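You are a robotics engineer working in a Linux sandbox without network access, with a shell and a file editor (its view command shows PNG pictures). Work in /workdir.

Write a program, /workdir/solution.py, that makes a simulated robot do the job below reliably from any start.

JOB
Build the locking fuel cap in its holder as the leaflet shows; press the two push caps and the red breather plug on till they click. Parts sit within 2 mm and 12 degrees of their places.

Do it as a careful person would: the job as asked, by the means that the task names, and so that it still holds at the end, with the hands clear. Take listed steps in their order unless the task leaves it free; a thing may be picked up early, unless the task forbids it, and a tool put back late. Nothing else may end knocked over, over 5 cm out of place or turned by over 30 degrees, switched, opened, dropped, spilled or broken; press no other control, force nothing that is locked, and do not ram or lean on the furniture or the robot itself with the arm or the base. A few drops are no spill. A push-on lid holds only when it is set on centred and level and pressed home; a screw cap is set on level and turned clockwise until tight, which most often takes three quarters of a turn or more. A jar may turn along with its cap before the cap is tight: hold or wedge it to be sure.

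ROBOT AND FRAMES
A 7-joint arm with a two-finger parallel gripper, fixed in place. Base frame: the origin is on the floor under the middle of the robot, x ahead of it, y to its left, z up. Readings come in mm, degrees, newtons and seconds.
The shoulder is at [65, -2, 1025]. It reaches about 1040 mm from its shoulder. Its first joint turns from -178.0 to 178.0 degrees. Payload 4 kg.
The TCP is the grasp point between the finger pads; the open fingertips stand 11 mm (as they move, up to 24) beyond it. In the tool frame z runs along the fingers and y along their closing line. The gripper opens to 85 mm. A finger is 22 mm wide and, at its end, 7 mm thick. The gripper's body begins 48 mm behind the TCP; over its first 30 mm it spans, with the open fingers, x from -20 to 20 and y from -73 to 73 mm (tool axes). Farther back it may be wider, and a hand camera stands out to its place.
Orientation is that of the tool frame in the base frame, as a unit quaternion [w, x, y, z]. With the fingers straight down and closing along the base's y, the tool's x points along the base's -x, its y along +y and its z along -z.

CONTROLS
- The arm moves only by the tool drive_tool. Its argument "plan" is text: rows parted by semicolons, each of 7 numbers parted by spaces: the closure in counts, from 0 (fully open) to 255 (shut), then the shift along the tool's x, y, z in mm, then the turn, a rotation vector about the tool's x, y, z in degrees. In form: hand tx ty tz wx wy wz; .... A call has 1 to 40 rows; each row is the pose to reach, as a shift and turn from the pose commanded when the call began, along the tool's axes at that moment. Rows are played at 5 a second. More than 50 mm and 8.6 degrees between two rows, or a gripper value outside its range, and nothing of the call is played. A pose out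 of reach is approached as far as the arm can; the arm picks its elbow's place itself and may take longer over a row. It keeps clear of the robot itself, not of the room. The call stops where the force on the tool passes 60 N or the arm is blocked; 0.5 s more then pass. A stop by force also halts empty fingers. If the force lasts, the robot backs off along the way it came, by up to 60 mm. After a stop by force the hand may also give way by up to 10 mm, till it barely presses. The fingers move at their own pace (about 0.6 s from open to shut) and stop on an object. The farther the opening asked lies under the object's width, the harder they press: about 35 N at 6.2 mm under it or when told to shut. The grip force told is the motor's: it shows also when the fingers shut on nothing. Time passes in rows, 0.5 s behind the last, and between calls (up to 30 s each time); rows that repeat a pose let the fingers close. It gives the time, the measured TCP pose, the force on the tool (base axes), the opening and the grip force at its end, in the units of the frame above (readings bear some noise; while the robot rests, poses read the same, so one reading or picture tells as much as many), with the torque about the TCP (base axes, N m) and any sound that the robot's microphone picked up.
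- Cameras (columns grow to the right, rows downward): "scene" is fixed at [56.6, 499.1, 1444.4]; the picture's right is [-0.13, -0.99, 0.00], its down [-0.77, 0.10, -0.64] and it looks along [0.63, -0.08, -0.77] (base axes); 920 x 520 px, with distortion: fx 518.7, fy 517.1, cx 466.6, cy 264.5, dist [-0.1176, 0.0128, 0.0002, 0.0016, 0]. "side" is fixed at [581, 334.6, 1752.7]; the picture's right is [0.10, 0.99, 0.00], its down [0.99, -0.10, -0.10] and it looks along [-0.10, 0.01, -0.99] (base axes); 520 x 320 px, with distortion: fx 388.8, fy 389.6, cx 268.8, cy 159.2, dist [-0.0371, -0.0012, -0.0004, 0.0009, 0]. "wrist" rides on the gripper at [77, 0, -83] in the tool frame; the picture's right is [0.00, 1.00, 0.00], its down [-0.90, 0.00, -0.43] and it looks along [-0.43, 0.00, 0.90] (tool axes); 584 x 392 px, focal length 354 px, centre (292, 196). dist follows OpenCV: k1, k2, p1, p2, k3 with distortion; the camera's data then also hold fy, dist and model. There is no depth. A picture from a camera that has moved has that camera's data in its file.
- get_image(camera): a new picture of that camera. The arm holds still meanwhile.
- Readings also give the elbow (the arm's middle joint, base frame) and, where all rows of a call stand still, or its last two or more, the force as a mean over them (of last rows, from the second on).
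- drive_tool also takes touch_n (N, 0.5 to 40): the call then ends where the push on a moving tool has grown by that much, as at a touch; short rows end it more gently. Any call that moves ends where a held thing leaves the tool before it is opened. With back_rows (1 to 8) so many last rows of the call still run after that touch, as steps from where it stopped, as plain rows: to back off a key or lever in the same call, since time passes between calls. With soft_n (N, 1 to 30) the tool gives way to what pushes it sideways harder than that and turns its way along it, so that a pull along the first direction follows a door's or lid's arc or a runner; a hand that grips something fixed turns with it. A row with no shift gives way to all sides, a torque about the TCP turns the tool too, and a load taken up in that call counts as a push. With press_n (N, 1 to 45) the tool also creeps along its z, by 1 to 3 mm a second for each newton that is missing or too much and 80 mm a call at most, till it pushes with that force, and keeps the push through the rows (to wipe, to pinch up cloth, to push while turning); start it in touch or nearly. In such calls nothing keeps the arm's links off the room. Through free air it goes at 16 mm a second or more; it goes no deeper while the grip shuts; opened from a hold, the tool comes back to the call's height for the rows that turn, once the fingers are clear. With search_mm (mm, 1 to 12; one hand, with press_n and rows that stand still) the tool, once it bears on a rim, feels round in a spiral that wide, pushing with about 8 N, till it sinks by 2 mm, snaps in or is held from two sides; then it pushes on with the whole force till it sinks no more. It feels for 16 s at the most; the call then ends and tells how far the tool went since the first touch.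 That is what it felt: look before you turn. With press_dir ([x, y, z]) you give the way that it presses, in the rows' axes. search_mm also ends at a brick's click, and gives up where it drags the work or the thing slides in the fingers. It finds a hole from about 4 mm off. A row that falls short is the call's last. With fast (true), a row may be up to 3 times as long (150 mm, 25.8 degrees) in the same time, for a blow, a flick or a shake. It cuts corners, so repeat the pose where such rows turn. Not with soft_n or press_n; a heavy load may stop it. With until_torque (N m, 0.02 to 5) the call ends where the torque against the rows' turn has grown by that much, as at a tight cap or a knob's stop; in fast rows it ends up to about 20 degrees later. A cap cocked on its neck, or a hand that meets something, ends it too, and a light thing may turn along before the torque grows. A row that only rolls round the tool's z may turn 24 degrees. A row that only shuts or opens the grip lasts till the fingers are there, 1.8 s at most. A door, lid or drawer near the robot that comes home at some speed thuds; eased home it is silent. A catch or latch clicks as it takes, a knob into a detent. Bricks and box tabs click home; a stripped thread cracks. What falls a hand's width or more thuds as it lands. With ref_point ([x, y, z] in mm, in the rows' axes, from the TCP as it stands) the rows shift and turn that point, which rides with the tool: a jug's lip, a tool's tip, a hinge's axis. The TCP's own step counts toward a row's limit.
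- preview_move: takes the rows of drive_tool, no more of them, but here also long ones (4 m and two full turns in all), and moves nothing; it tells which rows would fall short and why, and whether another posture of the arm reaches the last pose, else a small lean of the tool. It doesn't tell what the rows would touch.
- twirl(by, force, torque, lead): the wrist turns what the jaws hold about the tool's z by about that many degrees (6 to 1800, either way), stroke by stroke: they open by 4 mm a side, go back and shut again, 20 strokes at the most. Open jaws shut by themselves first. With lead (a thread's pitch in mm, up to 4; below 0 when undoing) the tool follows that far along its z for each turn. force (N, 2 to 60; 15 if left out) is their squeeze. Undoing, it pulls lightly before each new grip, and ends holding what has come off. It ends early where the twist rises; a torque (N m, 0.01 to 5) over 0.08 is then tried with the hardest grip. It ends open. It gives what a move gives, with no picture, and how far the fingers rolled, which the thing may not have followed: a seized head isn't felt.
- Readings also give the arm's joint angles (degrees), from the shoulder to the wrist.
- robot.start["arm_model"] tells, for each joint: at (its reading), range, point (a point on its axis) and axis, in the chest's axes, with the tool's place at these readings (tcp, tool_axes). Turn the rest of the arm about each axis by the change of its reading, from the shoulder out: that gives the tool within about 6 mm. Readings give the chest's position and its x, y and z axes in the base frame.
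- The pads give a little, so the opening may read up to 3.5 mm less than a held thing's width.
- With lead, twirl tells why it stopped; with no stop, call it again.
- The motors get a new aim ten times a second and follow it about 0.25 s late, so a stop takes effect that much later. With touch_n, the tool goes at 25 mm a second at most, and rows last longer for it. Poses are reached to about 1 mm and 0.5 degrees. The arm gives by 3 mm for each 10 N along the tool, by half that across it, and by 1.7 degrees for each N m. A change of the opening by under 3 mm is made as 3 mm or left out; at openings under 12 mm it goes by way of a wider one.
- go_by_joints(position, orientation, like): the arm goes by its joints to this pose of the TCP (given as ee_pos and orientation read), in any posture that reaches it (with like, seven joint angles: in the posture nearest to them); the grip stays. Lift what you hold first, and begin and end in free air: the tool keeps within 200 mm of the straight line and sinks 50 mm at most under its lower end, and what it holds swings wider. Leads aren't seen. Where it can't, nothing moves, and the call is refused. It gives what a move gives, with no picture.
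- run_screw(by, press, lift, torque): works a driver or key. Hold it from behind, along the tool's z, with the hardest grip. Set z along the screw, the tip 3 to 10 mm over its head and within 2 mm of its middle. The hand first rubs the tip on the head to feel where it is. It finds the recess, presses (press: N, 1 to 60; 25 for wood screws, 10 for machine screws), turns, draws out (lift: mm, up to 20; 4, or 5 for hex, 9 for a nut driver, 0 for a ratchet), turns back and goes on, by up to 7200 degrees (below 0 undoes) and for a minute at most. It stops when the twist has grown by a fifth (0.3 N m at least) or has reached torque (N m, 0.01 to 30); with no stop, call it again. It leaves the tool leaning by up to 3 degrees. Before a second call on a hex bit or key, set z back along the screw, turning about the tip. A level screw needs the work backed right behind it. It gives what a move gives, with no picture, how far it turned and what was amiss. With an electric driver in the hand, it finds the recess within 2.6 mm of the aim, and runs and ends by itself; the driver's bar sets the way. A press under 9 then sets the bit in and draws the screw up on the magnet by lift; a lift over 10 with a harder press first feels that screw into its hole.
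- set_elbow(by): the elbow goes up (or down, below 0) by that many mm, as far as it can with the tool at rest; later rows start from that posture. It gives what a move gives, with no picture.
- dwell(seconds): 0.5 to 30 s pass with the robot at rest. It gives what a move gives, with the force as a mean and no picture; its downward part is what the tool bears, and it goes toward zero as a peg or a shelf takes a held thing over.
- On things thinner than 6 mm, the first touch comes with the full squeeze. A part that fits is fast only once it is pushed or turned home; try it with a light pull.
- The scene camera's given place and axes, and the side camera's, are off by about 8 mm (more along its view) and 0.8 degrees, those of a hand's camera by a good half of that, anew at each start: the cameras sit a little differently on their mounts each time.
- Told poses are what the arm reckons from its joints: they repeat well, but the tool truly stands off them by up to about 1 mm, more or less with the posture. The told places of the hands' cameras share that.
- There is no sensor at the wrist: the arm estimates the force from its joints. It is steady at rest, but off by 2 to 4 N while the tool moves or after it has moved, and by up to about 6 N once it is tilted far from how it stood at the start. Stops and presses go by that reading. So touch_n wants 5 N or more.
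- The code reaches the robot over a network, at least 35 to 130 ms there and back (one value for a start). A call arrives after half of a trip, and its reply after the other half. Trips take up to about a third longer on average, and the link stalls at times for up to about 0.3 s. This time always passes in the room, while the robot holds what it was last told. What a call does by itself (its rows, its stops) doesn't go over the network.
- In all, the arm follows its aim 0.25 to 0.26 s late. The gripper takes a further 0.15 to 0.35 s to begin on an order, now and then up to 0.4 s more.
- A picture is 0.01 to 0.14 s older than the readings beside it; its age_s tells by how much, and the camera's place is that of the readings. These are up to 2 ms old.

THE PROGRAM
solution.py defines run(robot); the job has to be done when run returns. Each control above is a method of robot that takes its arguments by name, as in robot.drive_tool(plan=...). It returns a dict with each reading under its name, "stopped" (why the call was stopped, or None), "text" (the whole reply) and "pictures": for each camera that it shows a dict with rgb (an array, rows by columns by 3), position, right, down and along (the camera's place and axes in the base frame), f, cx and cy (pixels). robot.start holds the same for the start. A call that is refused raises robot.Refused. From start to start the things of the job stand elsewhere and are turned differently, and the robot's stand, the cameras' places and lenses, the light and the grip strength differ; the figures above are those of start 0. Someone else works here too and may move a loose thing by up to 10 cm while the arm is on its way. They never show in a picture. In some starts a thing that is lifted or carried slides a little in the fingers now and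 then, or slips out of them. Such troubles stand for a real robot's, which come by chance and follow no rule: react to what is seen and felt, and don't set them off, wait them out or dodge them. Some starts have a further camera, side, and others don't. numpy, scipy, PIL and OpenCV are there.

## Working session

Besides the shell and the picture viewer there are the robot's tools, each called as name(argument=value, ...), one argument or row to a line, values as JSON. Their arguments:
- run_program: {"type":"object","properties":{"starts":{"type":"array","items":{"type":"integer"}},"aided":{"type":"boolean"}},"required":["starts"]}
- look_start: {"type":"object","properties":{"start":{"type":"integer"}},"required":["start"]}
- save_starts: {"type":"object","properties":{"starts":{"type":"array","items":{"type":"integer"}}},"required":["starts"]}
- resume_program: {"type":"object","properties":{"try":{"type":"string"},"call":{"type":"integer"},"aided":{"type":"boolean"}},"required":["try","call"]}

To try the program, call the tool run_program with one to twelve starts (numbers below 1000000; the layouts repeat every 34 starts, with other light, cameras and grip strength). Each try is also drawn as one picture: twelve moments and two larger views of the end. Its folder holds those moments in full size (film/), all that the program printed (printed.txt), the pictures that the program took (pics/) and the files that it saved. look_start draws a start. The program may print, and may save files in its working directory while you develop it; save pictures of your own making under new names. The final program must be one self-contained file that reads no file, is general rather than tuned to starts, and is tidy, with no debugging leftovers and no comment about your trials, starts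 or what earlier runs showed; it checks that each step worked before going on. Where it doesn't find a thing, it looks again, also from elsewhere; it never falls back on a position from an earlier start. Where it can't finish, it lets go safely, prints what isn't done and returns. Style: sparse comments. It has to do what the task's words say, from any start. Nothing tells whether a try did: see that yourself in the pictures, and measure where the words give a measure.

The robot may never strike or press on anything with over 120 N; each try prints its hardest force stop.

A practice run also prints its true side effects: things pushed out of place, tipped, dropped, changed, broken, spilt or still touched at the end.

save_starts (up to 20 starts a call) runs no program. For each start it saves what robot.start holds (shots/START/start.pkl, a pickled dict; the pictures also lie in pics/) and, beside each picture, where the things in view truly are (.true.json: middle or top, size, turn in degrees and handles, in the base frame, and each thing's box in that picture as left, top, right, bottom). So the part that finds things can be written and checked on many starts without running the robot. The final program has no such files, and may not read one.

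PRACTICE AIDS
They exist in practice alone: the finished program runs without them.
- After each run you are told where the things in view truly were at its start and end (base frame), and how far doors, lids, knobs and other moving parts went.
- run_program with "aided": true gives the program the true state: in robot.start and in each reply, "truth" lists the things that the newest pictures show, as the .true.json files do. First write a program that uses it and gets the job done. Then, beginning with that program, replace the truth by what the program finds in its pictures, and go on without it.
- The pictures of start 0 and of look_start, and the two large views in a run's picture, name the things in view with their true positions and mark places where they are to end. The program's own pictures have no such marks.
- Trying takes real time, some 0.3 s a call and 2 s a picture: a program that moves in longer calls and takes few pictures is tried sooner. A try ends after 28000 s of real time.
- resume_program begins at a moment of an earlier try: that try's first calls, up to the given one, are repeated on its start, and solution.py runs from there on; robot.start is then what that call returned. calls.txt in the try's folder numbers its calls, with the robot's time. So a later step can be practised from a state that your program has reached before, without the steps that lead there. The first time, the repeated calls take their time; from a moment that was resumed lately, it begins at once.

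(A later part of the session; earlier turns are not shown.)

```bash
cd /workdir && cat src/i_job.py
```

```text
class Job:
    def __init__(self, robot):
        self.arm = Arm(robot)
        self.eye = Eye(self.arm)
        self.scene = self.hand = self.grasp = None
        self.todo, self.play, self.presses = list(STEPS), {}, 0

    def overhead(self, azimuth, out=585):
        """A view straight down on the bench at this bearing and distance from the shoulder."""
        at = self.arm.base + apply(spin(Z, azimuth), (out, 0, 105))
        T = self.eye.viewpoint(at, 0, azimuth - 90, angle_between(self.eye.mount[:3, 2], Z))
        if self.hand:
            self.hand.travel(T)
        elif not self.arm.follow([T]):
            raise Trouble(self.arm.mishap)
        return self.eye.look()

    def find_holder(self):
        arm = self.arm
        first = np.clip(heading(arm.now[:3, 3] - arm.base), -90, 90)
        arm.grip(OPEN)
        arm.follow([moved(arm.aim, Z * max(arm.base[2] + 35 - arm.aim[2, 3], 0))])
        arm.unwind(first)
        for offset in (0, 17):
            bearings = [b for b in first + offset + 34 * np.arange(-6, 7) if abs(b) <= 95]
            for azimuth in sorted(bearings, key=lambda b: abs(b - first) + abs(b) / 4):
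                holder, score = spot_holder(self.overhead(azimuth))
                if score > 0.5:
                    return holder
        raise Trouble("the holder wasn't found")

    def set_up(self):
        """Finds the holder, calibrates the camera on it and charts the bench."""
        arm, eye, holder = self.arm, self.eye, self.find_holder()
        azimuth = heading(holder[:3, 3] - arm.base)
        side = 1 if heading(arm.now[:3, 3] - arm.base) < azimuth else -1
        survey = [self.overhead(azimuth + 17 * k * side) for k in range(-2, 3)]
        sightings = []

        def sight(view, *doubt):
            T, score = sight_holder(view, holder, *doubt)
            if score > 0.5:
                sightings.append((view, inv(view.cam) @ T))
            return eye.calibrate(sightings, holder) if sightings else holder

        def chart():
            for view in survey:
                view.cam = view.told @ eye.fault
            self.scene = Scene(holder, survey)
            self.scene.find_furniture(survey)
            self.hand = Hand(arm, eye, self.scene)

        for k in (2, 1, 3):
            holder = sight(survey[k], 24, 4, 20)
        chart()
        for distance, yaw, tilt in ((200, -66, 10), (155, -46, 0), (170, -126, 0), (160, -206, 0), (300, -226, 10)):
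            T = eye.viewpoint(holder[:3, 3] + 20 * Z, distance, azimuth + yaw, tilt)
            if arm.reaches(T) and self.scene.obstacles()(apply(T, hand_points(OPEN)), 20) < 0:
                self.hand.travel(T)
                holder = sight(eye.look(), 16, 2, 16)
        if len(sightings) < 4:
            raise Trouble("the camera couldn't be calibrated on the holder")
        views = [view for view, _ in sightings]
        holder = eye.calibrate(sightings, holder, eye.sight_fingertips(views))
        chart()
        self.scene.measure_shell(views[-4:])
        self.scene.find_parts(survey, [step.kind for step in STEPS])

    def search_for(self, kind, near, effort):
        """Looks from above for a part that isn't where it was: nearby at first, then all over the bench."""
        centre = heading((self.scene.holder[:3, 3] if effort else near) - self.arm.base)
        steps = np.arange(-2, 3) * 17 + 8 * (effort % 2) if effort else (-8, 8)
        self.arm.grip(OPEN)
        views = [self.overhead(centre + step * (1 + effort // 3 / 3), (600, 610, 520)[effort % 3]) for step in steps]
        wanted = [step.kind for step in self.todo]
        for part in self.scene.loose:
            wanted.remove(part.kind)
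        self.scene.find_parts(views, [k for k in wanted if effort or k is kind])

    def locate(self, step):
        """The step's part, measured from close by; of two like parts, the one that was last handled."""
        scene, kind = self.scene, step.kind
        known = [part for part in scene.loose if part.kind is kind]
        near = known[-1].middle if known else self.arm.now[:3, 3]
        for effort in range(7):
            found = None
            for part in [part for part in scene.loose if part.kind is kind and part not in known[:-1]][-1:]:
                found = self.inspect(step, part)
                scene.loose.remove(part)
                scene.decoys += [] if found else [(kind, part.middle)]
            if not found and effort in (2, 5):
                found = self.rummage(step, near)
            if found:
                scene.note(found)
                return found
            if effort < 6:
                self.search_for(kind, near, effort)
        raise Failure("the %s wasn't found" % kind.name)

    def inspect(self, step, part):
        """The part as it shows about its supposed place; None if it isn't there."""
        scene = self.scene
        if scene.over_shell(part.middle):
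            return self.inspect_shell(step, part, 1, 0.5)
        found = scene.examine(self.hand.look_twice(part.middle), part)
        return found if scene.credible(found, 0.36, but=part) else None

    def inspect_shell(self, step, part, effort, least):
        scene, kind, middle = self.scene, step.kind, apply(self.scene.shell, 25 * Z)
        views = self.hand.look_twice(middle, 20 * (effort > 1))
        seated = scene.examine_seat(views, kind, self.seats(step)[0], step.depth)
        plain = self.gap(step, seated) < 1.8 or self.pressable(step, seated) or kind is SPRING
        if plain and seated.score > kind.seated:
            return seated
        found = scene.hunt(views, kind, middle, 48, 21, scene.screens(part, 48), effort)
        if plain and seated.score > max(found.score, 0.55):
            return seated
        return found if found.score > least else None

    def rummage(self, step, near):
        """Looks for a part that may have fallen into the shell or on another part, the nearest first."""
        scene, kind = self.scene, step.kind
        found = self.inspect_shell(step, Part(kind, scene.shell), 4, 0.45)
        for other in sorted(scene.loose, key=lambda other: norm(other.middle - near)) if not found else ():
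            at, radius = other.middle + 4 * Z, other.kind.radius + kind.radius
            screens = scene.screens(Part(kind, pose(at)), radius)
            guess = scene.hunt(self.hand.look_twice(at), kind, at, radius, 9, screens)
            if scene.credible(guess, 0.5):
                return guess
        return found

    def seats(self, step):
        """The step's seats, shifted by the play of the part that they rest on."""
        return [self.play.get(step.parent, np.eye(4)) @ seat for seat in step.seats]

    def gap(self, step, part, tilt=5, astray=1.7):
        """How far the part stands above its seat; endless if it isn't square over it."""
        miss = inv(self.scene.shell @ self.seats(step)[0]) @ part.T
        turned = abs(wrap(yaw_of(miss), part.kind.period)) if part.kind.period else 0
        square = norm(miss[:2, 3]) < astray and part.tilt < (tilt if part.kind.large else 8) and turned < 9
        return miss[2, 3] if square else np.inf

    def pressable(self, step, part):
        """Whether a push from above can bring the part home."""
        if part.kind in RINGS:
            return (self.gap(step, part, 14) if part.kind is SPRING else self.gap(step, part, 26, 5.5)) < 8.5
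        return step.proud and self.gap(step, part) < step.proud + 2.6

    def take(self, part, grasp):
        """Grips the part, checking its place on the way down, and lifts it."""
        arm, kind = self.arm, part.kind
        slack = (1.5, 1.5, 0.01, 0.01, 0.01, 3 if kind.period or 45 < part.tilt < 135 else 0.01)
        arm.grip(grasp.opening)
        self.hand.travel(moved(grasp.T, 28 * Z))
        for lowered in (False, True):
            view, others = self.eye.look(), self.scene.screens(part)
            starts = [grasp.frame] + [T for _, T in search(view, kind.shape, [grasp.frame], 2, others)]
            T, agreement = best_of(fit([view], kind.shape, T, slack, others) for T in starts)
            if agreement < 0.25 or norm((T - grasp.frame)[:3, 3]) > 3.5:
                raise Trouble("the %s isn't where it was" % kind.name)
            grasp.T, grasp.frame = T @ inv(grasp.held), T
            if not lowered:
                arm.follow([placed(grasp.T, [*grasp.T[:2, 3], arm.aim[2, 3]])])
                arm.slide(grasp.T[:3, 3] - arm.aim[:3, 3], 5, touch_n=8)
                if arm.now[2, 3] - grasp.T[2, 3] > grasp.give + 1.2:
                    self.hand.failed.append(grasp.T)
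                    raise Trouble("the fingers met something beside the %s" % kind.name)
        if norm((arm.now - grasp.T)[:2, 3]) > 1.2:
            arm.follow([grasp.T])
        self.pinch(part, grasp)
        self.draw_up()

    def pinch(self, part, grasp):
        """Shuts the fingers on the part; lightly on a thin disc that lies flat, as it pops out of a hard grip."""
        arm, kind = self.arm, part.kind
        lightly = kind.height < 3 and self.scene.obstacles(but=part)(apply(grasp.T, hand_points(grasp.width)), 0.5) > 1
        for squeeze in (1.2, 4.6) if lightly else (9,):
            arm.grip(grasp.grip.least - squeeze)
            if arm.reply["finger_force"] > 2:
                break
        if not grasp.grip.least - 2 < arm.width < grasp.width + 3:
            self.hand.failed.append(grasp.T)
            raise Trouble("the grip on the %s is wrong" % kind.name)
        across, grasp.width = arm.now[:3, 1], np.clip(arm.width, grasp.grip.least, grasp.width)
        grasp.T, grasp.frame = arm.now, moved(grasp.frame, across * (across @ (arm.now - grasp.T)[:3, 3]))
        self.grasp = grasp
        self.scene.loose.remove(part)

    def draw_up(self):
        """Lifts the gripped part. Off the shell it goes by stages, and back down if the shell comes along."""
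        arm, grasp, kind = self.arm, self.grasp, self.grasp.kind
        stages = 4 if self.scene.over_shell(grasp.frame[:3, 3]) else 1
        for _ in range(stages):
            if not arm.slide(28 / stages * Z, 8):
                raise Trouble("the %s didn't come up" % kind.name)
            if stages > 1 and self.scene.shell_lifted(self.eye.look(), [(kind.shape, arm.now @ grasp.held)]):
                self.hand.failed.append(grasp.T)
                arm.slide(grasp.T[:3, 3] - arm.aim[:3, 3], 2, touch_n=8)
                self.let_go(6)
                raise Trouble("the shell came up with the %s" % kind.name)

    def measure_load(self, view, fresh=False):
        """Updates how the part sits in the fingers, where it may have slid down or swung."""
        grasp, kind = self.grasp, self.grasp.kind
        prior, turn = view.tool @ grasp.held, 2 if kind.period else 0.01
        starts, tolerance = [prior], 1.5 if fresh else 1.0
        if fresh and kind.large:
            starts, tolerance = starts + [T for _, T in search(view, kind.shape, starts, 3)], 4
        T, agreement = best_of(fit([view], kind.shape, P, (1, 1, 0.01, 0.01, 0.01, turn), axes=prior[:3, :3]) for P in starts)
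        if kind.shows_swing:
            pads = apply(view.tool, Z * (fingertip(grasp.width) - 2))
            slid = [pose(pads - Z * drop, view.tool[:3, 1] * swing) @ moved(T, -pads)
                    for swing in (-7, 0, 7) for drop in (0, 2)]
            loose, better = best_of(fit([view], kind.shape, P, (1, 0.5, 1.5, 0.01, 4, 0.01), axes=view.tool[:3, :3])
                                    for P in slid)
            if better > agreement + 0.07:
                T, agreement, tolerance = loose, better, 4
        if agreement < 0.22 or norm((T - prior)[:3, 3]) > max(tolerance, 3 * (agreement > 0.55)):
            raise Trouble("the %s has moved in the fingers" % kind.name)
        grasp.T, grasp.frame = view.tool, T

    @property
    def load(self):
        return apply(self.grasp.held, self.grasp.kind.hull)

    @property
    def holding(self):
        return self.arm.width > self.grasp.width - 5

    def let_go(self, gap):
        self.arm.slide(Z * max(self.arm.now[2, 3] - self.arm.aim[2, 3], 0))
        self.scene.loose.append(Part(self.grasp.kind, self.arm.now @ self.grasp.held))
        self.arm.grip(max(self.grasp.width, 8.5) + gap)
        self.grasp = None
        self.arm.slide(-8 * self.arm.aim[:3, 2], 4)
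        self.arm.lift(32)

    def put_down(self):
        """Sets the held part on the bare bench."""
        landing = self.hand.landing(self.grasp)
        if landing is None:
            raise Failure("there is no room to put the %s down" % self.grasp.kind.name)
        self.hand.travel(moved(landing, 18 * Z), self.load)
        self.arm.slide(-19.5 * Z, 2.5, touch_n=7)
        self.let_go(self.grasp.grip.gap - 2)

    def relocate(self, part):
        """Moves the part to a free place within easy reach, turning it toward upright. False if it can't be had."""
        standing = standing_grasps(part, CARRYING_GRIPS[part.kind], (-7, 0, 7))
        for grasps in (standing if part.tilt < (70 if part.kind.large else 45) else righting_grasps(part), shifting_grasps(part)):
            for grasp in self.hand.feasible(part, grasps)[:6]:
                if self.hand.landing(grasp, part) is not None:
                    self.take(part, grasp)
                    self.put_down()
                    return True
        return False

    def make_room(self, part):
        """Moves away a loose part that stands close to this one."""
        scene = self.scene
        for other in sorted(scene.loose, key=lambda other: norm(other.middle - part.middle)):
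            if other is not part and norm(other.middle - part.middle) < part.kind.radius + other.kind.radius + 35:
                seen = scene.examine(self.hand.look_twice(other.middle), other)
                other.T = seen.T if seen.score > 0.36 else other.T
                if self.relocate(other):
                    scene.loose.sort(key=lambda loose: loose is part)
                    return
        raise Trouble("the hand can't get at the %s" % part.kind.name)

    def align(self, step, seat):
        """Hovers over the seat until picture and part agree; gives the tool's pose with the part seated."""
        arm, scene, kind = self.arm, self.scene, step.kind
        shell, low = scene.shell, step.depth + 3.5
        for k, height in enumerate((max(50 - seat[2, 3], low), low, low, low)):
            hover = moved(shell @ seat @ inv(self.grasp.held), Z * height)
            if k == 0 and norm((hover - arm.aim)[:2, 3]) > 10:
                self.hand.travel(hover, self.load)
            elif not arm.follow([hover], 6):
                raise Trouble(arm.mishap)
            view = self.eye.look()
            self.measure_load(view)
            shell, agreement = scene.shell_in(view, [(kind.shape, self.grasp.frame)])
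            if agreement < 0.35:
                raise Trouble("the shell doesn't show as it should")
            goal = shell @ seat @ inv(self.grasp.held)
            if k and norm((goal - hover)[:2, 3]) < 0.3:
                break
        arm.follow([moved(goal, Z * low)], 6)
        return goal

    def insert(self, step, seat):
        arm = self.arm
        for _ in range(3):
            goal = self.align(step, seat)
            lowest = apply(inv(self.scene.shell) @ goal, hand_points(self.grasp.width))[:, 2].min()
            drop = max(self.grasp.grip.floor - lowest, 0)
            arm.slide(Z * (goal[2, 3] + (drop if drop > 1 else -1) - arm.aim[2, 3]), 1.2, touch_n=7)
            down = goal[2, 3] + max(drop, step.proud) + min(step.depth / 3.5, 1.5)
            for how in ({}, {"search_mm": 2}):
                if arm.now[2, 3] > down and self.holding:
                    arm.push(10, **how)
            if not self.holding:
                raise Trouble("the %s slipped out" % step.kind.name)
            if arm.now[2, 3] < down and norm((arm.now - goal)[:2, 3]) < 5:
                return self.let_go(4 if step.kind is GASKET else 7)
            arm.slide(12 * Z, 4)
        raise Trouble("the %s doesn't go in" % step.kind.name)

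    def press(self, step, part):
        """Presses a cap or the plug down with the shut fingertips, a ring with the open ones."""
        arm, kind, seat = self.arm, step.kind, self.seats(step)[0]
        width = 45.4 if kind is SPRING else 47 if kind in RINGS else 0
        frame, astray = self.scene.shell @ shift(*seat[:2, 3], seat[2, 3] + kind.height), np.zeros(3)
        if kind in (PLATE, GASKET) and norm((part.T - frame)[:2, 3]) > 1.5:
            # The ring has caught on the inner wall, and is drawn to the middle under the fingertips.
            astray = np.r_[(part.T - frame)[:2, 3], 0]
            frame = pose(frame[:3, 3], Z * (heading(astray) + 90))
        for yaw in (0, 90) if kind in RINGS else (0,):
            poses = [frame @ fingertips_at(yaw + flip, 0, 0, width) for flip in (0, 180)]
            home = min(poses, key=self.hand.awkwardness)
            arm.grip(width)
            self.hand.travel(moved(home, 18 * Z + astray * (yaw == 0)))
            arm.slide(-18 * Z, 2, touch_n=8)
            if astray.any() and yaw == 0:
                arm.push(8, -astray)
            for force in (16, 23, 30, 37, 44, 45):
                arm.push(force)
                if arm.now[2, 3] - home[2, 3] < 0.4 if kind in RINGS else arm.clicks:
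                    break
            arm.lift(45)

    def mount(self, step, part):
        """Takes the part to its seat, or first to a better place if the hand can't do that at once."""
        for grasp in self.hand.feasible(part, standing_grasps(part, step.grips)) if part.tilt < 45 else ():
            seat = self.hand.seat_for(grasp, self.seats(step))
            if seat is not None:
                self.take(part, grasp)
                self.measure_load(self.eye.look(), fresh=True)
                self.arm.clicks = self.presses = 0
                return self.insert(step, seat)
        if not self.relocate(part):
            self.make_room(part)

    def advance(self, step):
        """Looks at the step's part and does what it needs next. True once it is home."""
        part, scene = self.locate(step), self.scene
        gap = self.gap(step, part)
        if gap < 1.8 and (not step.proud or self.presses and (self.arm.clicks or self.presses > 1 or part.kind is GASKET)):
            seat, T = step.seats[0], inv(scene.shell) @ part.T
            turn = wrap(yaw_of(T) - yaw_of(seat), 180)
            self.play[step.kind] = pose(np.r_[np.clip((T - seat)[:2, 3], -0.35, 0.35), 0], Z * np.clip(turn, -3, 3))
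            scene.assembly.append((step.kind.shape, pose((*T[:2, 3], seat[2, 3]), Z * yaw_of(T))))
            scene.loose.remove(part)
            return True
        if self.pressable(step, part) and self.presses < 3:
            self.presses += 1
            self.press(step, part)
        else:
            self.mount(step, part)
        return False

    def recover(self):
        """Rises clear. What the fingers still hold is put down; what they lost is sought under them."""
        arm, grasp = self.arm, self.grasp
        if not grasp:
            arm.grip(max(arm.width, 9) + 4)
        arm.lift(30)
        if grasp:
            T = arm.now @ grasp.held
            if self.holding:
                return self.put_down()
            self.scene.loose.append(Part(grasp.kind, pose((*T[:2, 3], self.scene.ground(T[:3, 3])))))
            self.grasp = None

    def build(self):
        self.set_up()
        while self.todo:
            step, troubled, self.presses, self.arm.clicks = self.todo[0], False, 0, 0
            for _ in range(24):
                try:
                    if troubled:
                        self.recover()
                    troubled = False
                    if self.advance(step):
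                        break
                except Trouble as trouble:
                    print("Trying again, as %s." % trouble)
                    troubled = True
            else:
                raise Failure("the %s couldn't be fitted" % step.kind.name)
            self.todo.pop(0)
        self.arm.lift(60)

    def give_up(self):
        """Leaves nothing in the fingers and the hand clear of the work."""
        try:
            self.recover()
        except (Trouble, Failure):
            self.arm.slide(-300 * Z, 4, touch_n=7)
            self.let_go(12)
        self.arm.lift(60)


def run(robot):
    job = Job(robot)
    try:
        job.build()
        print("The fuel cap is built.")
    except (Trouble, Failure, robot.Refused) as trouble:
        print("Stopped, as %s. Not fitted: %s." % (trouble, ", ".join(step.kind.name for step in job.todo)))
        job.give_up()
```

run_program(
  starts=[204,209,214,218,223,227,232,236],
  aided=true,
)

```text
start 204: the program ran to its end; ended at 746 s after 465 calls; force stops 0; side effects: none; picture: runs/052_start204/film.png
truly, at the start (base frame, mm): fuel cap barrel middle [412.0, 339.0, 755.0], turned -75.0 degrees; seal spring middle [364.0, 548.0, 763.0], turned -58.0 degrees; seal plate middle [415.0, 466.0, 761.0], turned -58.0 degrees; rubber gasket middle [282.0, 497.0, 762.0], turned -58.0 degrees; latch body middle [503.0, 573.0, 749.0], turned 21.0 degrees; drive cam middle [602.0, 267.0, 745.0], turned -11.0 degrees; brass latch middle [717.0, 197.0, 757.0], turned -50.0 degrees; brass latch middle [748.0, 148.0, 757.0], turned -64.0 degrees; latch cover middle [748.0, 249.0, 761.0], turned -48.0 degrees; push cap middle [491.0, 318.0, 745.0], turned 162.0 degrees; push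 cap middle [486.0, 269.0, 745.0], turned 7.0 degrees; breather plug middle [571.0, 458.0, 746.0], turned 97.0 degrees; ring board middle [348.0, 481.0, 751.0], turned -58.0 degrees
truly, at the end (base frame, mm): fuel cap barrel middle [558.0, 359.0, 768.0], turned -44.0 degrees; seal spring middle [558.0, 359.0, 756.0], turned -72.0 degrees; seal plate middle [558.0, 359.0, 760.0], turned -73.0 degrees; rubber gasket middle [558.0, 360.0, 764.0], turned -58.0 degrees; latch body middle [557.0, 360.0, 776.0], turned 135.0 degrees; drive cam middle [558.0, 359.0, 779.0], turned -46.0 degrees; brass latch middle [545.0, 372.0, 779.0], turned 136.0 degrees; brass latch middle [570.0, 348.0, 779.0], turned -45.0 degrees; latch cover middle [558.0, 360.0, 786.0], turned -45.0 degrees; push cap middle [547.0, 349.0, 792.0], turned 160.0 degrees; push cap middle [568.0, 370.0, 792.0], turned 22.0 degrees; breather plug middle [558.0, 360.0, 790.0], turned 113.0 degrees; fuel cap shell middle [558.0, 359.0, 771.0], turned -45.0 degrees; latch board middle [733.0, 175.0, 751.0], turned -58.0 degrees; ring board middle [348.0, 482.0, 751.0], turned -58.0 degrees; leaflet middle [692.0, 647.0, 873.0], turned -44.0 degrees
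Trying again, as the barrel has moved in the fingers.
The fuel cap is built.

start 209: the program ran to its end; ended at 774 s after 474 calls; force stops 0; side effects: none; picture: runs/052_start209/film.png
truly, at the start (base frame, mm): fuel cap barrel middle [610.0, 415.0, 755.0], turned -60.0 degrees; seal spring middle [378.0, 463.0, 763.0], turned -27.0 degrees; seal plate middle [463.0, 420.0, 761.0], turned -27.0 degrees; rubber gasket middle [334.0, 378.0, 762.0], turned -27.0 degrees; latch body middle [380.0, 544.0, 749.0], turned -168.0 degrees; drive cam middle [842.0, 108.0, 757.0], turned -173.0 degrees; brass latch middle [727.0, 153.0, 757.0], turned -32.0 degrees; brass latch middle [771.0, 116.0, 757.0], turned -46.0 degrees; latch cover middle [740.0, 212.0, 761.0], turned -30.0 degrees; push cap middle [665.0, 258.0, 745.0], turned 117.0 degrees; push cap middle [563.0, 182.0, 745.0], turned -105.0 degrees; breather plug middle [478.0, 246.0, 746.0], turned -58.0 degrees; fuel cap shell middle [557.0, 288.0, 771.0], turned -45.0 degrees; ring board middle [399.0, 399.0, 751.0], turned -27.0 degrees
truly, at the end (base frame, mm): fuel cap barrel middle [557.0, 289.0, 768.0], turned -45.0 degrees; seal spring middle [558.0, 289.0, 756.0], turned -42.0 degrees; seal plate middle [558.0, 289.0, 760.0], turned -42.0 degrees; rubber gasket middle [558.0, 289.0, 764.0], turned -74.0 degrees; latch body middle [557.0, 289.0, 776.0], turned 136.0 degrees; drive cam middle [557.0, 289.0, 779.0], turned 135.0 degrees; brass latch middle [570.0, 277.0, 779.0], turned -45.0 degrees; brass latch middle [545.0, 301.0, 779.0], turned 136.0 degrees; latch cover middle [557.0, 289.0, 786.0], turned 136.0 degrees; push cap middle [547.0, 278.0,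 792.0], turned 132.0 degrees; push cap middle [568.0, 299.0, 792.0], turned -89.0 degrees; breather plug middle [557.0, 289.0, 790.0], turned -42.0 degrees; fuel cap shell middle [558.0, 289.0, 771.0], turned -44.0 degrees; ring board middle [398.0, 399.0, 751.0], turned -27.0 degrees; latch board middle [749.0, 137.0, 751.0], turned -40.0 degrees; leaflet middle [769.0, 470.0, 873.0], turned -51.0 degrees
The fuel cap is built.

start 214: the program ran to its end; ended at 696 s after 448 calls; force stops 0; side effects: none; picture: runs/052_start214/film.png
truly, at the start (base frame, mm): fuel cap barrel middle [682.0, 166.0, 767.0], turned -57.0 degrees; seal spring middle [344.0, 471.0, 763.0], turned -34.0 degrees; seal plate middle [423.0, 417.0, 761.0], turned -34.0 degrees; rubber gasket middle [290.0, 392.0, 762.0], turned -34.0 degrees; latch body middle [550.0, 472.0, 749.0], turned 131.0 degrees; drive cam middle [449.0, 285.0, 745.0], turned -14.0 degrees; brass latch middle [698.0, 125.0, 757.0], turned -49.0 degrees; brass latch middle [729.0, 76.0, 757.0], turned -63.0 degrees; latch cover middle [728.0, 177.0, 761.0], turned -47.0 degrees; push cap middle [652.0, 289.0, 745.0], turned -105.0 degrees; push cap middle [634.0, 142.0, 757.0], turned -168.0 degrees; breather plug middle [736.0, 7.0, 758.0], turned 103.0 degrees; fuel cap shell middle [557.0, 288.0, 771.0], turned -45.0 degrees; latch board middle [715.0, 103.0, 751.0], turned -57.0 degrees
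truly, at the end (base frame, mm): fuel cap barrel middle [557.0, 289.0, 768.0], turned -43.0 degrees; seal spring middle [558.0, 289.0, 756.0], turned -64.0 degrees; seal plate middle [557.0, 289.0, 760.0], turned -49.0 degrees; rubber gasket middle [558.0, 289.0, 764.0], turned -20.0 degrees; latch body middle [558.0, 289.0, 776.0], turned 135.0 degrees; drive cam middle [557.0, 289.0, 779.0], turned -43.0 degrees; brass latch middle [546.0, 301.0, 779.0], turned 135.0 degrees; brass latch middle [570.0, 277.0, 779.0], turned -45.0 degrees; latch cover middle [558.0, 289.0, 786.0], turned -44.0 degrees; push cap middle [547.0, 278.0, 792.0], turned -89.0 degrees; push cap middle [568.0, 299.0, 792.0], turned -131.0 degrees; breather plug middle [558.0, 289.0, 790.0], turned 150.0 degrees; fuel cap shell middle [558.0, 289.0, 771.0], turned -44.0 degrees; ring board middle [357.0, 404.0, 751.0], turned -34.0 degrees; latch board middle [714.0, 102.0, 751.0], turned -57.0 degrees; leaflet middle [838.0, 414.0, 873.0], turned -51.0 degrees
The fuel cap is built.

start 218: the program ran to its end; ended at 687 s after 436 calls; force stops 0; side effects: none; picture: runs/052_start218/film.png
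truly, at the start (base frame, mm): fuel cap barrel middle [340.0, 326.0, 755.0], turned -103.0 degrees; seal spring middle [472.0, 584.0, 763.0], turned -102.0 degrees; seal plate middle [452.0, 490.0, 761.0], turned -102.0 degrees; rubber gasket middle [378.0, 604.0, 762.0], turned -102.0 degrees; latch body middle [607.0, 522.0, 749.0], turned 143.0 degrees; drive cam middle [574.0, 277.0, 745.0], turned 88.0 degrees; brass latch middle [476.0, 123.0, 757.0], turned -82.0 degrees; brass latch middle [476.0, 65.0, 757.0], turned -96.0 degrees; latch cover middle [530.0, 150.0, 761.0], turned -80.0 degrees; push cap middle [676.0, -47.0, 745.0], turned 7.0 degrees; push cap middle [548.0, -45.0, 745.0], turned 5.0 degrees; breather plug middle [610.0, 4.0, 746.0], turned 117.0 degrees
truly, at the end (base frame, mm): fuel cap barrel middle [498.0, 310.0, 768.0], turned -91.0 degrees; seal spring middle [498.0, 311.0, 756.0], turned -118.0 degrees; seal plate middle [498.0, 311.0, 760.0], turned -117.0 degrees; rubber gasket middle [499.0, 311.0, 764.0], turned -147.0 degrees; latch body middle [498.0, 310.0, 776.0], turned 89.0 degrees; drive cam middle [498.0, 310.0, 779.0], turned 88.0 degrees; brass latch middle [498.0, 293.0, 779.0], turned -90.0 degrees; brass latch middle [499.0, 328.0, 779.0], turned 90.0 degrees; latch cover middle [498.0, 311.0, 786.0], turned -90.0 degrees; push cap middle [484.0, 311.0, 792.0], turned 23.0 degrees; push cap middle [513.0, 310.0, 792.0], turned 5.0 degrees; breather plug middle [498.0, 311.0, 790.0], turned 115.0 degrees; fuel cap shell middle [498.0, 311.0, 771.0], turned -90.0 degrees; latch board middle [478.0, 95.0, 751.0], turned -90.0 degrees; leaflet middle [794.0, 340.0, 873.0], turned -99.0 degrees; ring board middle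 [415.0, 547.0, 751.0], turned -102.0 degrees
The fuel cap is built.

start 223: the program ran to its end; ended at 815 s after 502 calls; force stops 0; side effects: none; picture: runs/052_start223/film.png
truly, at the start (base frame, mm): fuel cap barrel middle [465.0, 327.0, 755.0], turned 96.0 degrees; seal spring middle [289.0, 596.0, 763.0], turned -38.0 degrees; seal plate middle [364.0, 537.0, 761.0], turned -38.0 degrees; rubber gasket middle [229.0, 521.0, 762.0], turned -38.0 degrees; latch body middle [535.0, 501.0, 749.0], turned 166.0 degrees; drive cam middle [628.0, 196.0, 757.0], turned 100.0 degrees; brass latch middle [578.0, 181.0, 757.0], turned -12.0 degrees; brass latch middle [632.0, 161.0, 757.0], turned -26.0 degrees; latch cover middle [571.0, 241.0, 761.0], turned -10.0 degrees; push cap middle [673.0, 405.0, 745.0], turned -168.0 degrees; breather plug middle [672.0, 92.0, 758.0], turned 39.0 degrees; ring board middle [297.0, 529.0, 751.0], turned -38.0 degrees; fuel cap shell middle [522.0, 395.0, 771.0], turned -45.0 degrees
truly, at the end (base frame, mm): seal spring middle [522.0, 395.0, 756.0], turned -69.0 degrees; seal plate middle [522.0, 395.0, 760.0], turned -53.0 degrees; rubber gasket middle [522.0, 395.0, 764.0], turned -53.0 degrees; latch body middle [522.0, 395.0, 776.0], turned -45.0 degrees; brass latch middle [510.0, 408.0, 779.0], turned 135.0 degrees; brass latch middle [534.0, 383.0, 779.0], turned -45.0 degrees; latch cover middle [522.0, 395.0, 786.0], turned -45.0 degrees; push cap middle [512.0, 385.0, 792.0], turned 42.0 degrees; push cap middle [532.0, 405.0, 792.0], turned -51.0 degrees; breather plug middle [522.0, 395.0, 790.0], turned 69.0 degrees; fuel cap shell middle [522.0, 395.0, 771.0], turned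 -45.0 degrees; latch board middle [605.0, 173.0, 751.0], turned -20.0 degrees; leaflet middle [703.0, 607.0, 873.0], turned -51.0 degrees; ring board middle [297.0, 529.0, 751.0], turned -38.0 degrees
Trying again, as the barrel has moved in the fingers.
The fuel cap is built.

start 227: the program ran to its end; ended at 746 s after 475 calls; force stops 0; side effects: none; picture: runs/052_start227/film.png
truly, at the start (base frame, mm): fuel cap barrel middle [728.0, 289.0, 755.0], turned 40.0 degrees; seal spring middle [389.0, 423.0, 763.0], turned -18.0 degrees; seal plate middle [480.0, 394.0, 761.0], turned -18.0 degrees; rubber gasket middle [359.0, 332.0, 762.0], turned -18.0 degrees; latch body middle [402.0, 239.0, 749.0], turned -132.0 degrees; drive cam middle [605.0, 157.0, 745.0], turned 95.0 degrees; brass latch middle [709.0, 109.0, 757.0], turned -36.0 degrees; brass latch middle [750.0, 68.0, 757.0], turned -50.0 degrees; latch cover middle [727.0, 166.0, 761.0], turned -34.0 degrees; push cap middle [815.0, -37.0, 745.0], turned -173.0 degrees; push cap middle [637.0, 5.0, 745.0], turned -114.0 degrees; breather plug middle [673.0, 96.0, 758.0], turned -132.0 degrees; fuel cap shell middle [593.0, 253.0, 771.0], turned -45.0 degrees; ring board middle [420.0, 363.0, 751.0], turned -18.0 degrees; latch board middle [730.0, 91.0, 751.0], turned -44.0 degrees
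truly, at the end (base frame, mm): fuel cap barrel middle [593.0, 253.0, 768.0], turned 134.0 degrees; seal spring middle [593.0, 254.0, 756.0], turned -49.0 degrees; seal plate middle [593.0, 254.0, 760.0], turned -33.0 degrees; rubber gasket middle [593.0, 253.0, 764.0], turned -64.0 degrees; latch body middle [593.0, 253.0, 776.0], turned 134.0 degrees; brass latch middle [605.0, 241.0, 779.0], turned -47.0 degrees; brass latch middle [581.0, 266.0, 779.0], turned 136.0 degrees; latch cover middle [593.0, 253.0, 786.0], turned -45.0 degrees; push cap middle [583.0, 243.0, 792.0], turned -127.0 degrees; push cap middle [603.0, 263.0, 792.0], turned -84.0 degrees; breather plug middle [593.0, 253.0, 790.0], turned -88.0 degrees; fuel cap shell middle [593.0, 253.0, 771.0], turned -45.0 degrees; latch board middle [730.0, 91.0, 751.0], turned -44.0 degrees; ring board middle [420.0, 363.0, 751.0], turned -18.0 degrees; leaflet middle [767.0, 469.0, 873.0], turned -44.0 degrees
The fuel cap is built.

start 232: the program ran to its end; ended at 742 s after 478 calls; force stops 0; side effects: none; picture: runs/052_start232/film.png
truly, at the start (base frame, mm): fuel cap barrel middle [630.0, 334.0, 755.0], turned 78.0 degrees; seal spring middle [416.0, 503.0, 763.0], turned -53.0 degrees; seal plate middle [474.0, 426.0, 761.0], turned -53.0 degrees; rubber gasket middle [339.0, 445.0, 762.0], turned -53.0 degrees; latch body middle [521.0, 132.0, 749.0], turned 155.0 degrees; drive cam middle [627.0, 161.0, 745.0], turned -20.0 degrees; brass latch middle [710.0, 105.0, 757.0], turned -37.0 degrees; brass latch middle [750.0, 64.0, 757.0], turned -51.0 degrees; latch cover middle [728.0, 163.0, 761.0], turned -35.0 degrees; push cap middle [824.0, 179.0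, 745.0], turned -56.0 degrees; push cap middle [625.0, -51.0, 745.0], turned 130.0 degrees; breather plug middle [775.0, 259.0, 746.0], turned -57.0 degrees; ring board middle [407.0, 435.0, 751.0], turned -53.0 degrees
truly, at the end (base frame, mm): fuel cap barrel middle [592.0, 253.0, 768.0], turned 138.0 degrees; seal spring middle [593.0, 254.0, 756.0], turned -81.0 degrees; seal plate middle [593.0, 254.0, 760.0], turned -66.0 degrees; rubber gasket middle [593.0, 253.0, 764.0], turned -51.0 degrees; latch body middle [592.0, 254.0, 776.0], turned 137.0 degrees; drive cam middle [592.0, 253.0, 779.0], turned -43.0 degrees; brass latch middle [605.0, 242.0, 779.0], turned -44.0 degrees; brass latch middle [580.0, 266.0, 779.0], turned 137.0 degrees; latch cover middle [592.0, 254.0, 786.0], turned -43.0 degrees; push cap middle [583.0, 243.0, 792.0], turned -49.0 degrees; push cap middle [603.0, 264.0, 792.0], turned 178.0 degrees; breather plug middle [592.0, 254.0, 790.0], turned -55.0 degrees; fuel cap shell middle [593.0, 254.0, 771.0], turned -43.0 degrees; latch board middle [730.0, 87.0, 751.0], turned -45.0 degrees; ring board middle [406.0, 435.0, 751.0], turned -53.0 degrees; leaflet middle [829.0, 428.0, 873.0], turned -37.0 degrees
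The fuel cap is built.

start 236: the program ran to its end; ended at 867 s after 543 calls; force stops 0; side effects: none; picture: runs/052_start236/film.png
truly, at the start (base frame, mm): fuel cap barrel middle [707.0, -4.0, 755.0], turned 127.0 degrees; seal spring middle [462.0, 563.0, 763.0], turned -51.0 degrees; seal plate middle [523.0, 489.0, 761.0], turned -51.0 degrees; rubber gasket middle [388.0, 503.0, 762.0], turned -51.0 degrees; latch body middle [480.0, 401.0, 761.0], turned -70.0 degrees; drive cam middle [464.0, 288.0, 745.0], turned -153.0 degrees; brass latch middle [706.0, 215.0, 757.0], turned -40.0 degrees; brass latch middle [745.0, 172.0, 757.0], turned -54.0 degrees; latch cover middle [727.0, 271.0, 761.0], turned -38.0 degrees; push cap middle [814.0, 2.0, 745.0], turned -144.0 degrees; push cap middle [679.0, 356.0, 745.0], turned -86.0 degrees; breather plug middle [660.0, 229.0, 758.0], turned -95.0 degrees; ring board middle [455.0, 496.0, 751.0], turned -51.0 degrees; fuel cap shell middle [593.0, 324.0, 771.0], turned -45.0 degrees
truly, at the end (base frame, mm): fuel cap barrel middle [593.0, 324.0, 768.0], turned 133.0 degrees; seal spring middle [593.0, 324.0, 756.0], turned -156.0 degrees; seal plate middle [593.0, 324.0, 760.0], turned 178.0 degrees; rubber gasket middle [593.0, 325.0, 764.0], turned -66.0 degrees; latch body middle [593.0, 324.0, 776.0], turned 134.0 degrees; drive cam middle [593.0, 324.0, 779.0], turned -45.0 degrees; brass latch middle [581.0, 336.0, 779.0], turned 134.0 degrees; brass latch middle [605.0, 312.0, 779.0], turned -46.0 degrees; latch cover middle [593.0, 324.0, 786.0], turned -45.0 degrees; push cap middle [603.0, 334.0, 792.0], turned -100.0 degrees; push cap middle [583.0, 314.0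, 792.0], turned -71.0 degrees; breather plug middle [593.0, 324.0, 790.0], turned -79.0 degrees; fuel cap shell middle [593.0, 324.0, 771.0], turned -45.0 degrees; latch board middle [726.0, 196.0, 751.0], turned -48.0 degrees; ring board middle [456.0, 496.0, 751.0], turned -51.0 degrees; leaflet middle [854.0, 407.0, 873.0], turned -51.0 degrees
Trying again, as a part slipped out.
Trying again, as a part slipped out.
Trying again, as a part slipped out.
Trying again, as the grip on the latch is wrong.
Trying again, as the grip on the latch is wrong.
The fuel cap is built.
```

View /workdir/runs/052_start236/film.png

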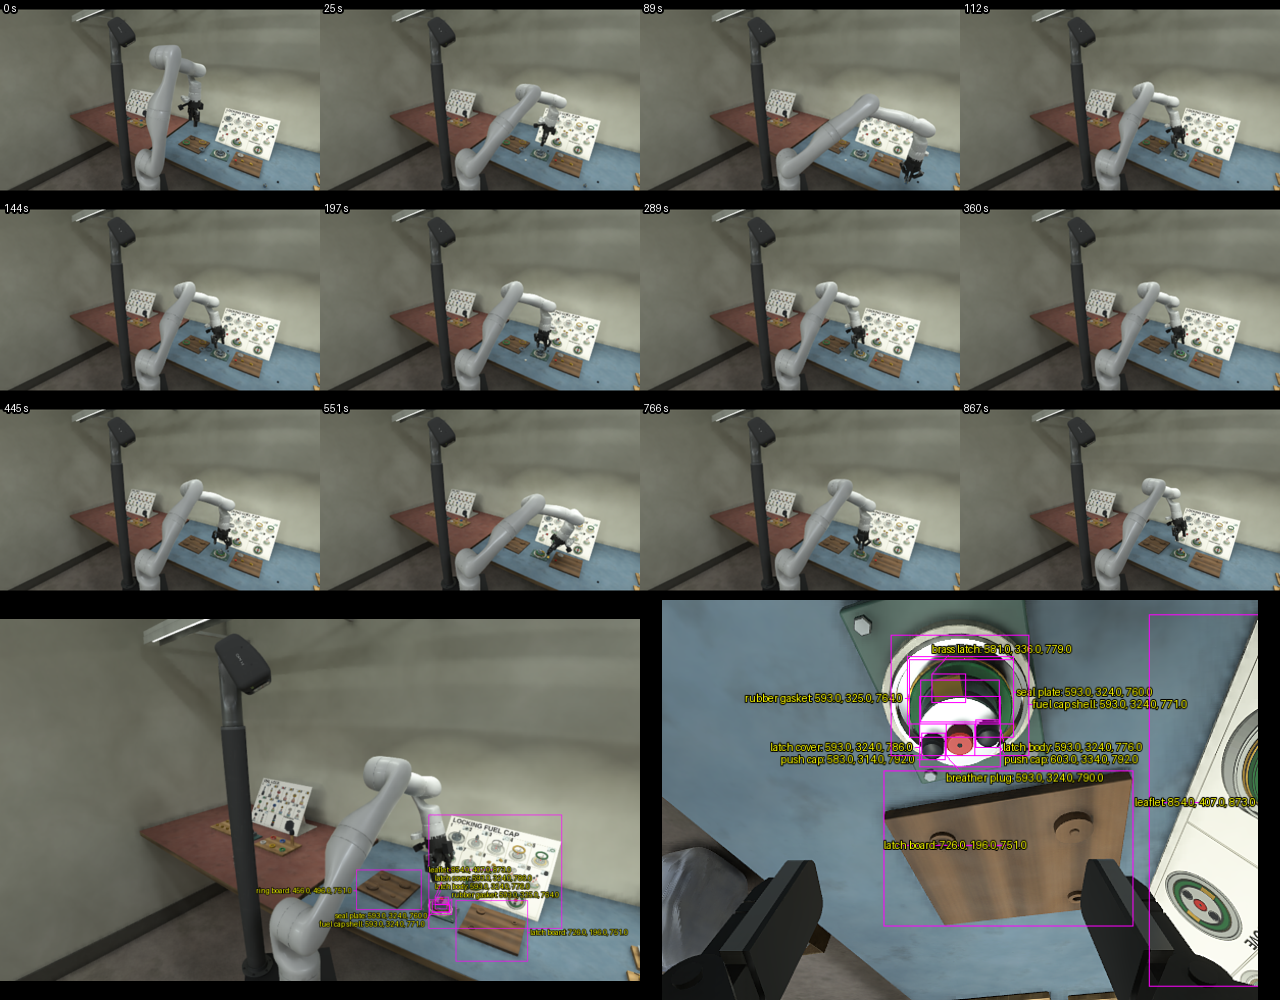

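```bash
cd /workdir; python sm.py 52 | tail -60; ls pics | head -40; ls
```

```text
052_start204 746s z740.24 n12|barrel <has moved in the fingers pic 18 @44>|body. SRCH0 => OK
052_start209 774s z739.9 n12|barrel RELOC|cam RELOC sp => OK
052_start214 696s z739.56 n12|cap. SRCH0 => OK
052_start218 686s z740.28 n12 => OK
052_start223 814s z740.46 n12|barrel <has moved in the fingers pic 18 @44> sp|cap RELOC|cap RELOC => OK
052_start227 746s z739.82 n12|barrel RELOC|cap RELOC => OK
052_start232 742s z740.34 n12|cap RELOC|plug RELOC => OK
052_start236 867s z739.87 n12|spring [left @71] <rt slipped out pic 25 @71>. SRCH0|plate [left @126] <rt slipped out pic 43 @126> seat(0.34 -0.1 0.1 0.3 p45) hu(0.86 d1 t28/28)|latch [left @317] <rt slipped out pic 102 @317> RELOC <grip on is wrong pic 106 @330> RELOC <grip on is wrong pic 110 @344>|cap RELOC => OK
a.png
b.png
d1.png
d3.png
d4.png
sh.png
base.py
c1.py
c10.py
c11.py
c2.py
c3.py
c4.pkl
c4.py
c5.py
c6.py
c7.py
c8.py
c9.py
cal0.npy
cp.py
cs0.pkl
d1.py
d2.py
d3.py
d4.py
data.py
dbg.py
dry.py
e1.py
e2.py
e3.py
e4.py
ed.py
ex.py
fe.py
h2.py
h3.py
h4.py
hb.py
hl.py
hu.py
ins.py
lh.py
lib.py
m1.py
m1b.py
m2.py
m3.py
m4.py
m5.py
m6.py
m7.py
m8.py
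m9.py
mc.py
meas.py
mk.sh
mm.py
mx.sh
ov.py
pics
pp.py
q.py
rl.py
rs.py
runs
s1.py
sc.py
se.py
sh.py
shots
sl.py
sm.py
solution.py
sp.py
src
src_v42
src_v44
src_v47
st.py
start0
t.py
t2.py
tr.py
vw.py
x1.py
x10.py
x11.py
x2.py
x3.py
x4.py
x5.py
x6.py
x7.py
x8.py
x9.py
xh.py
```

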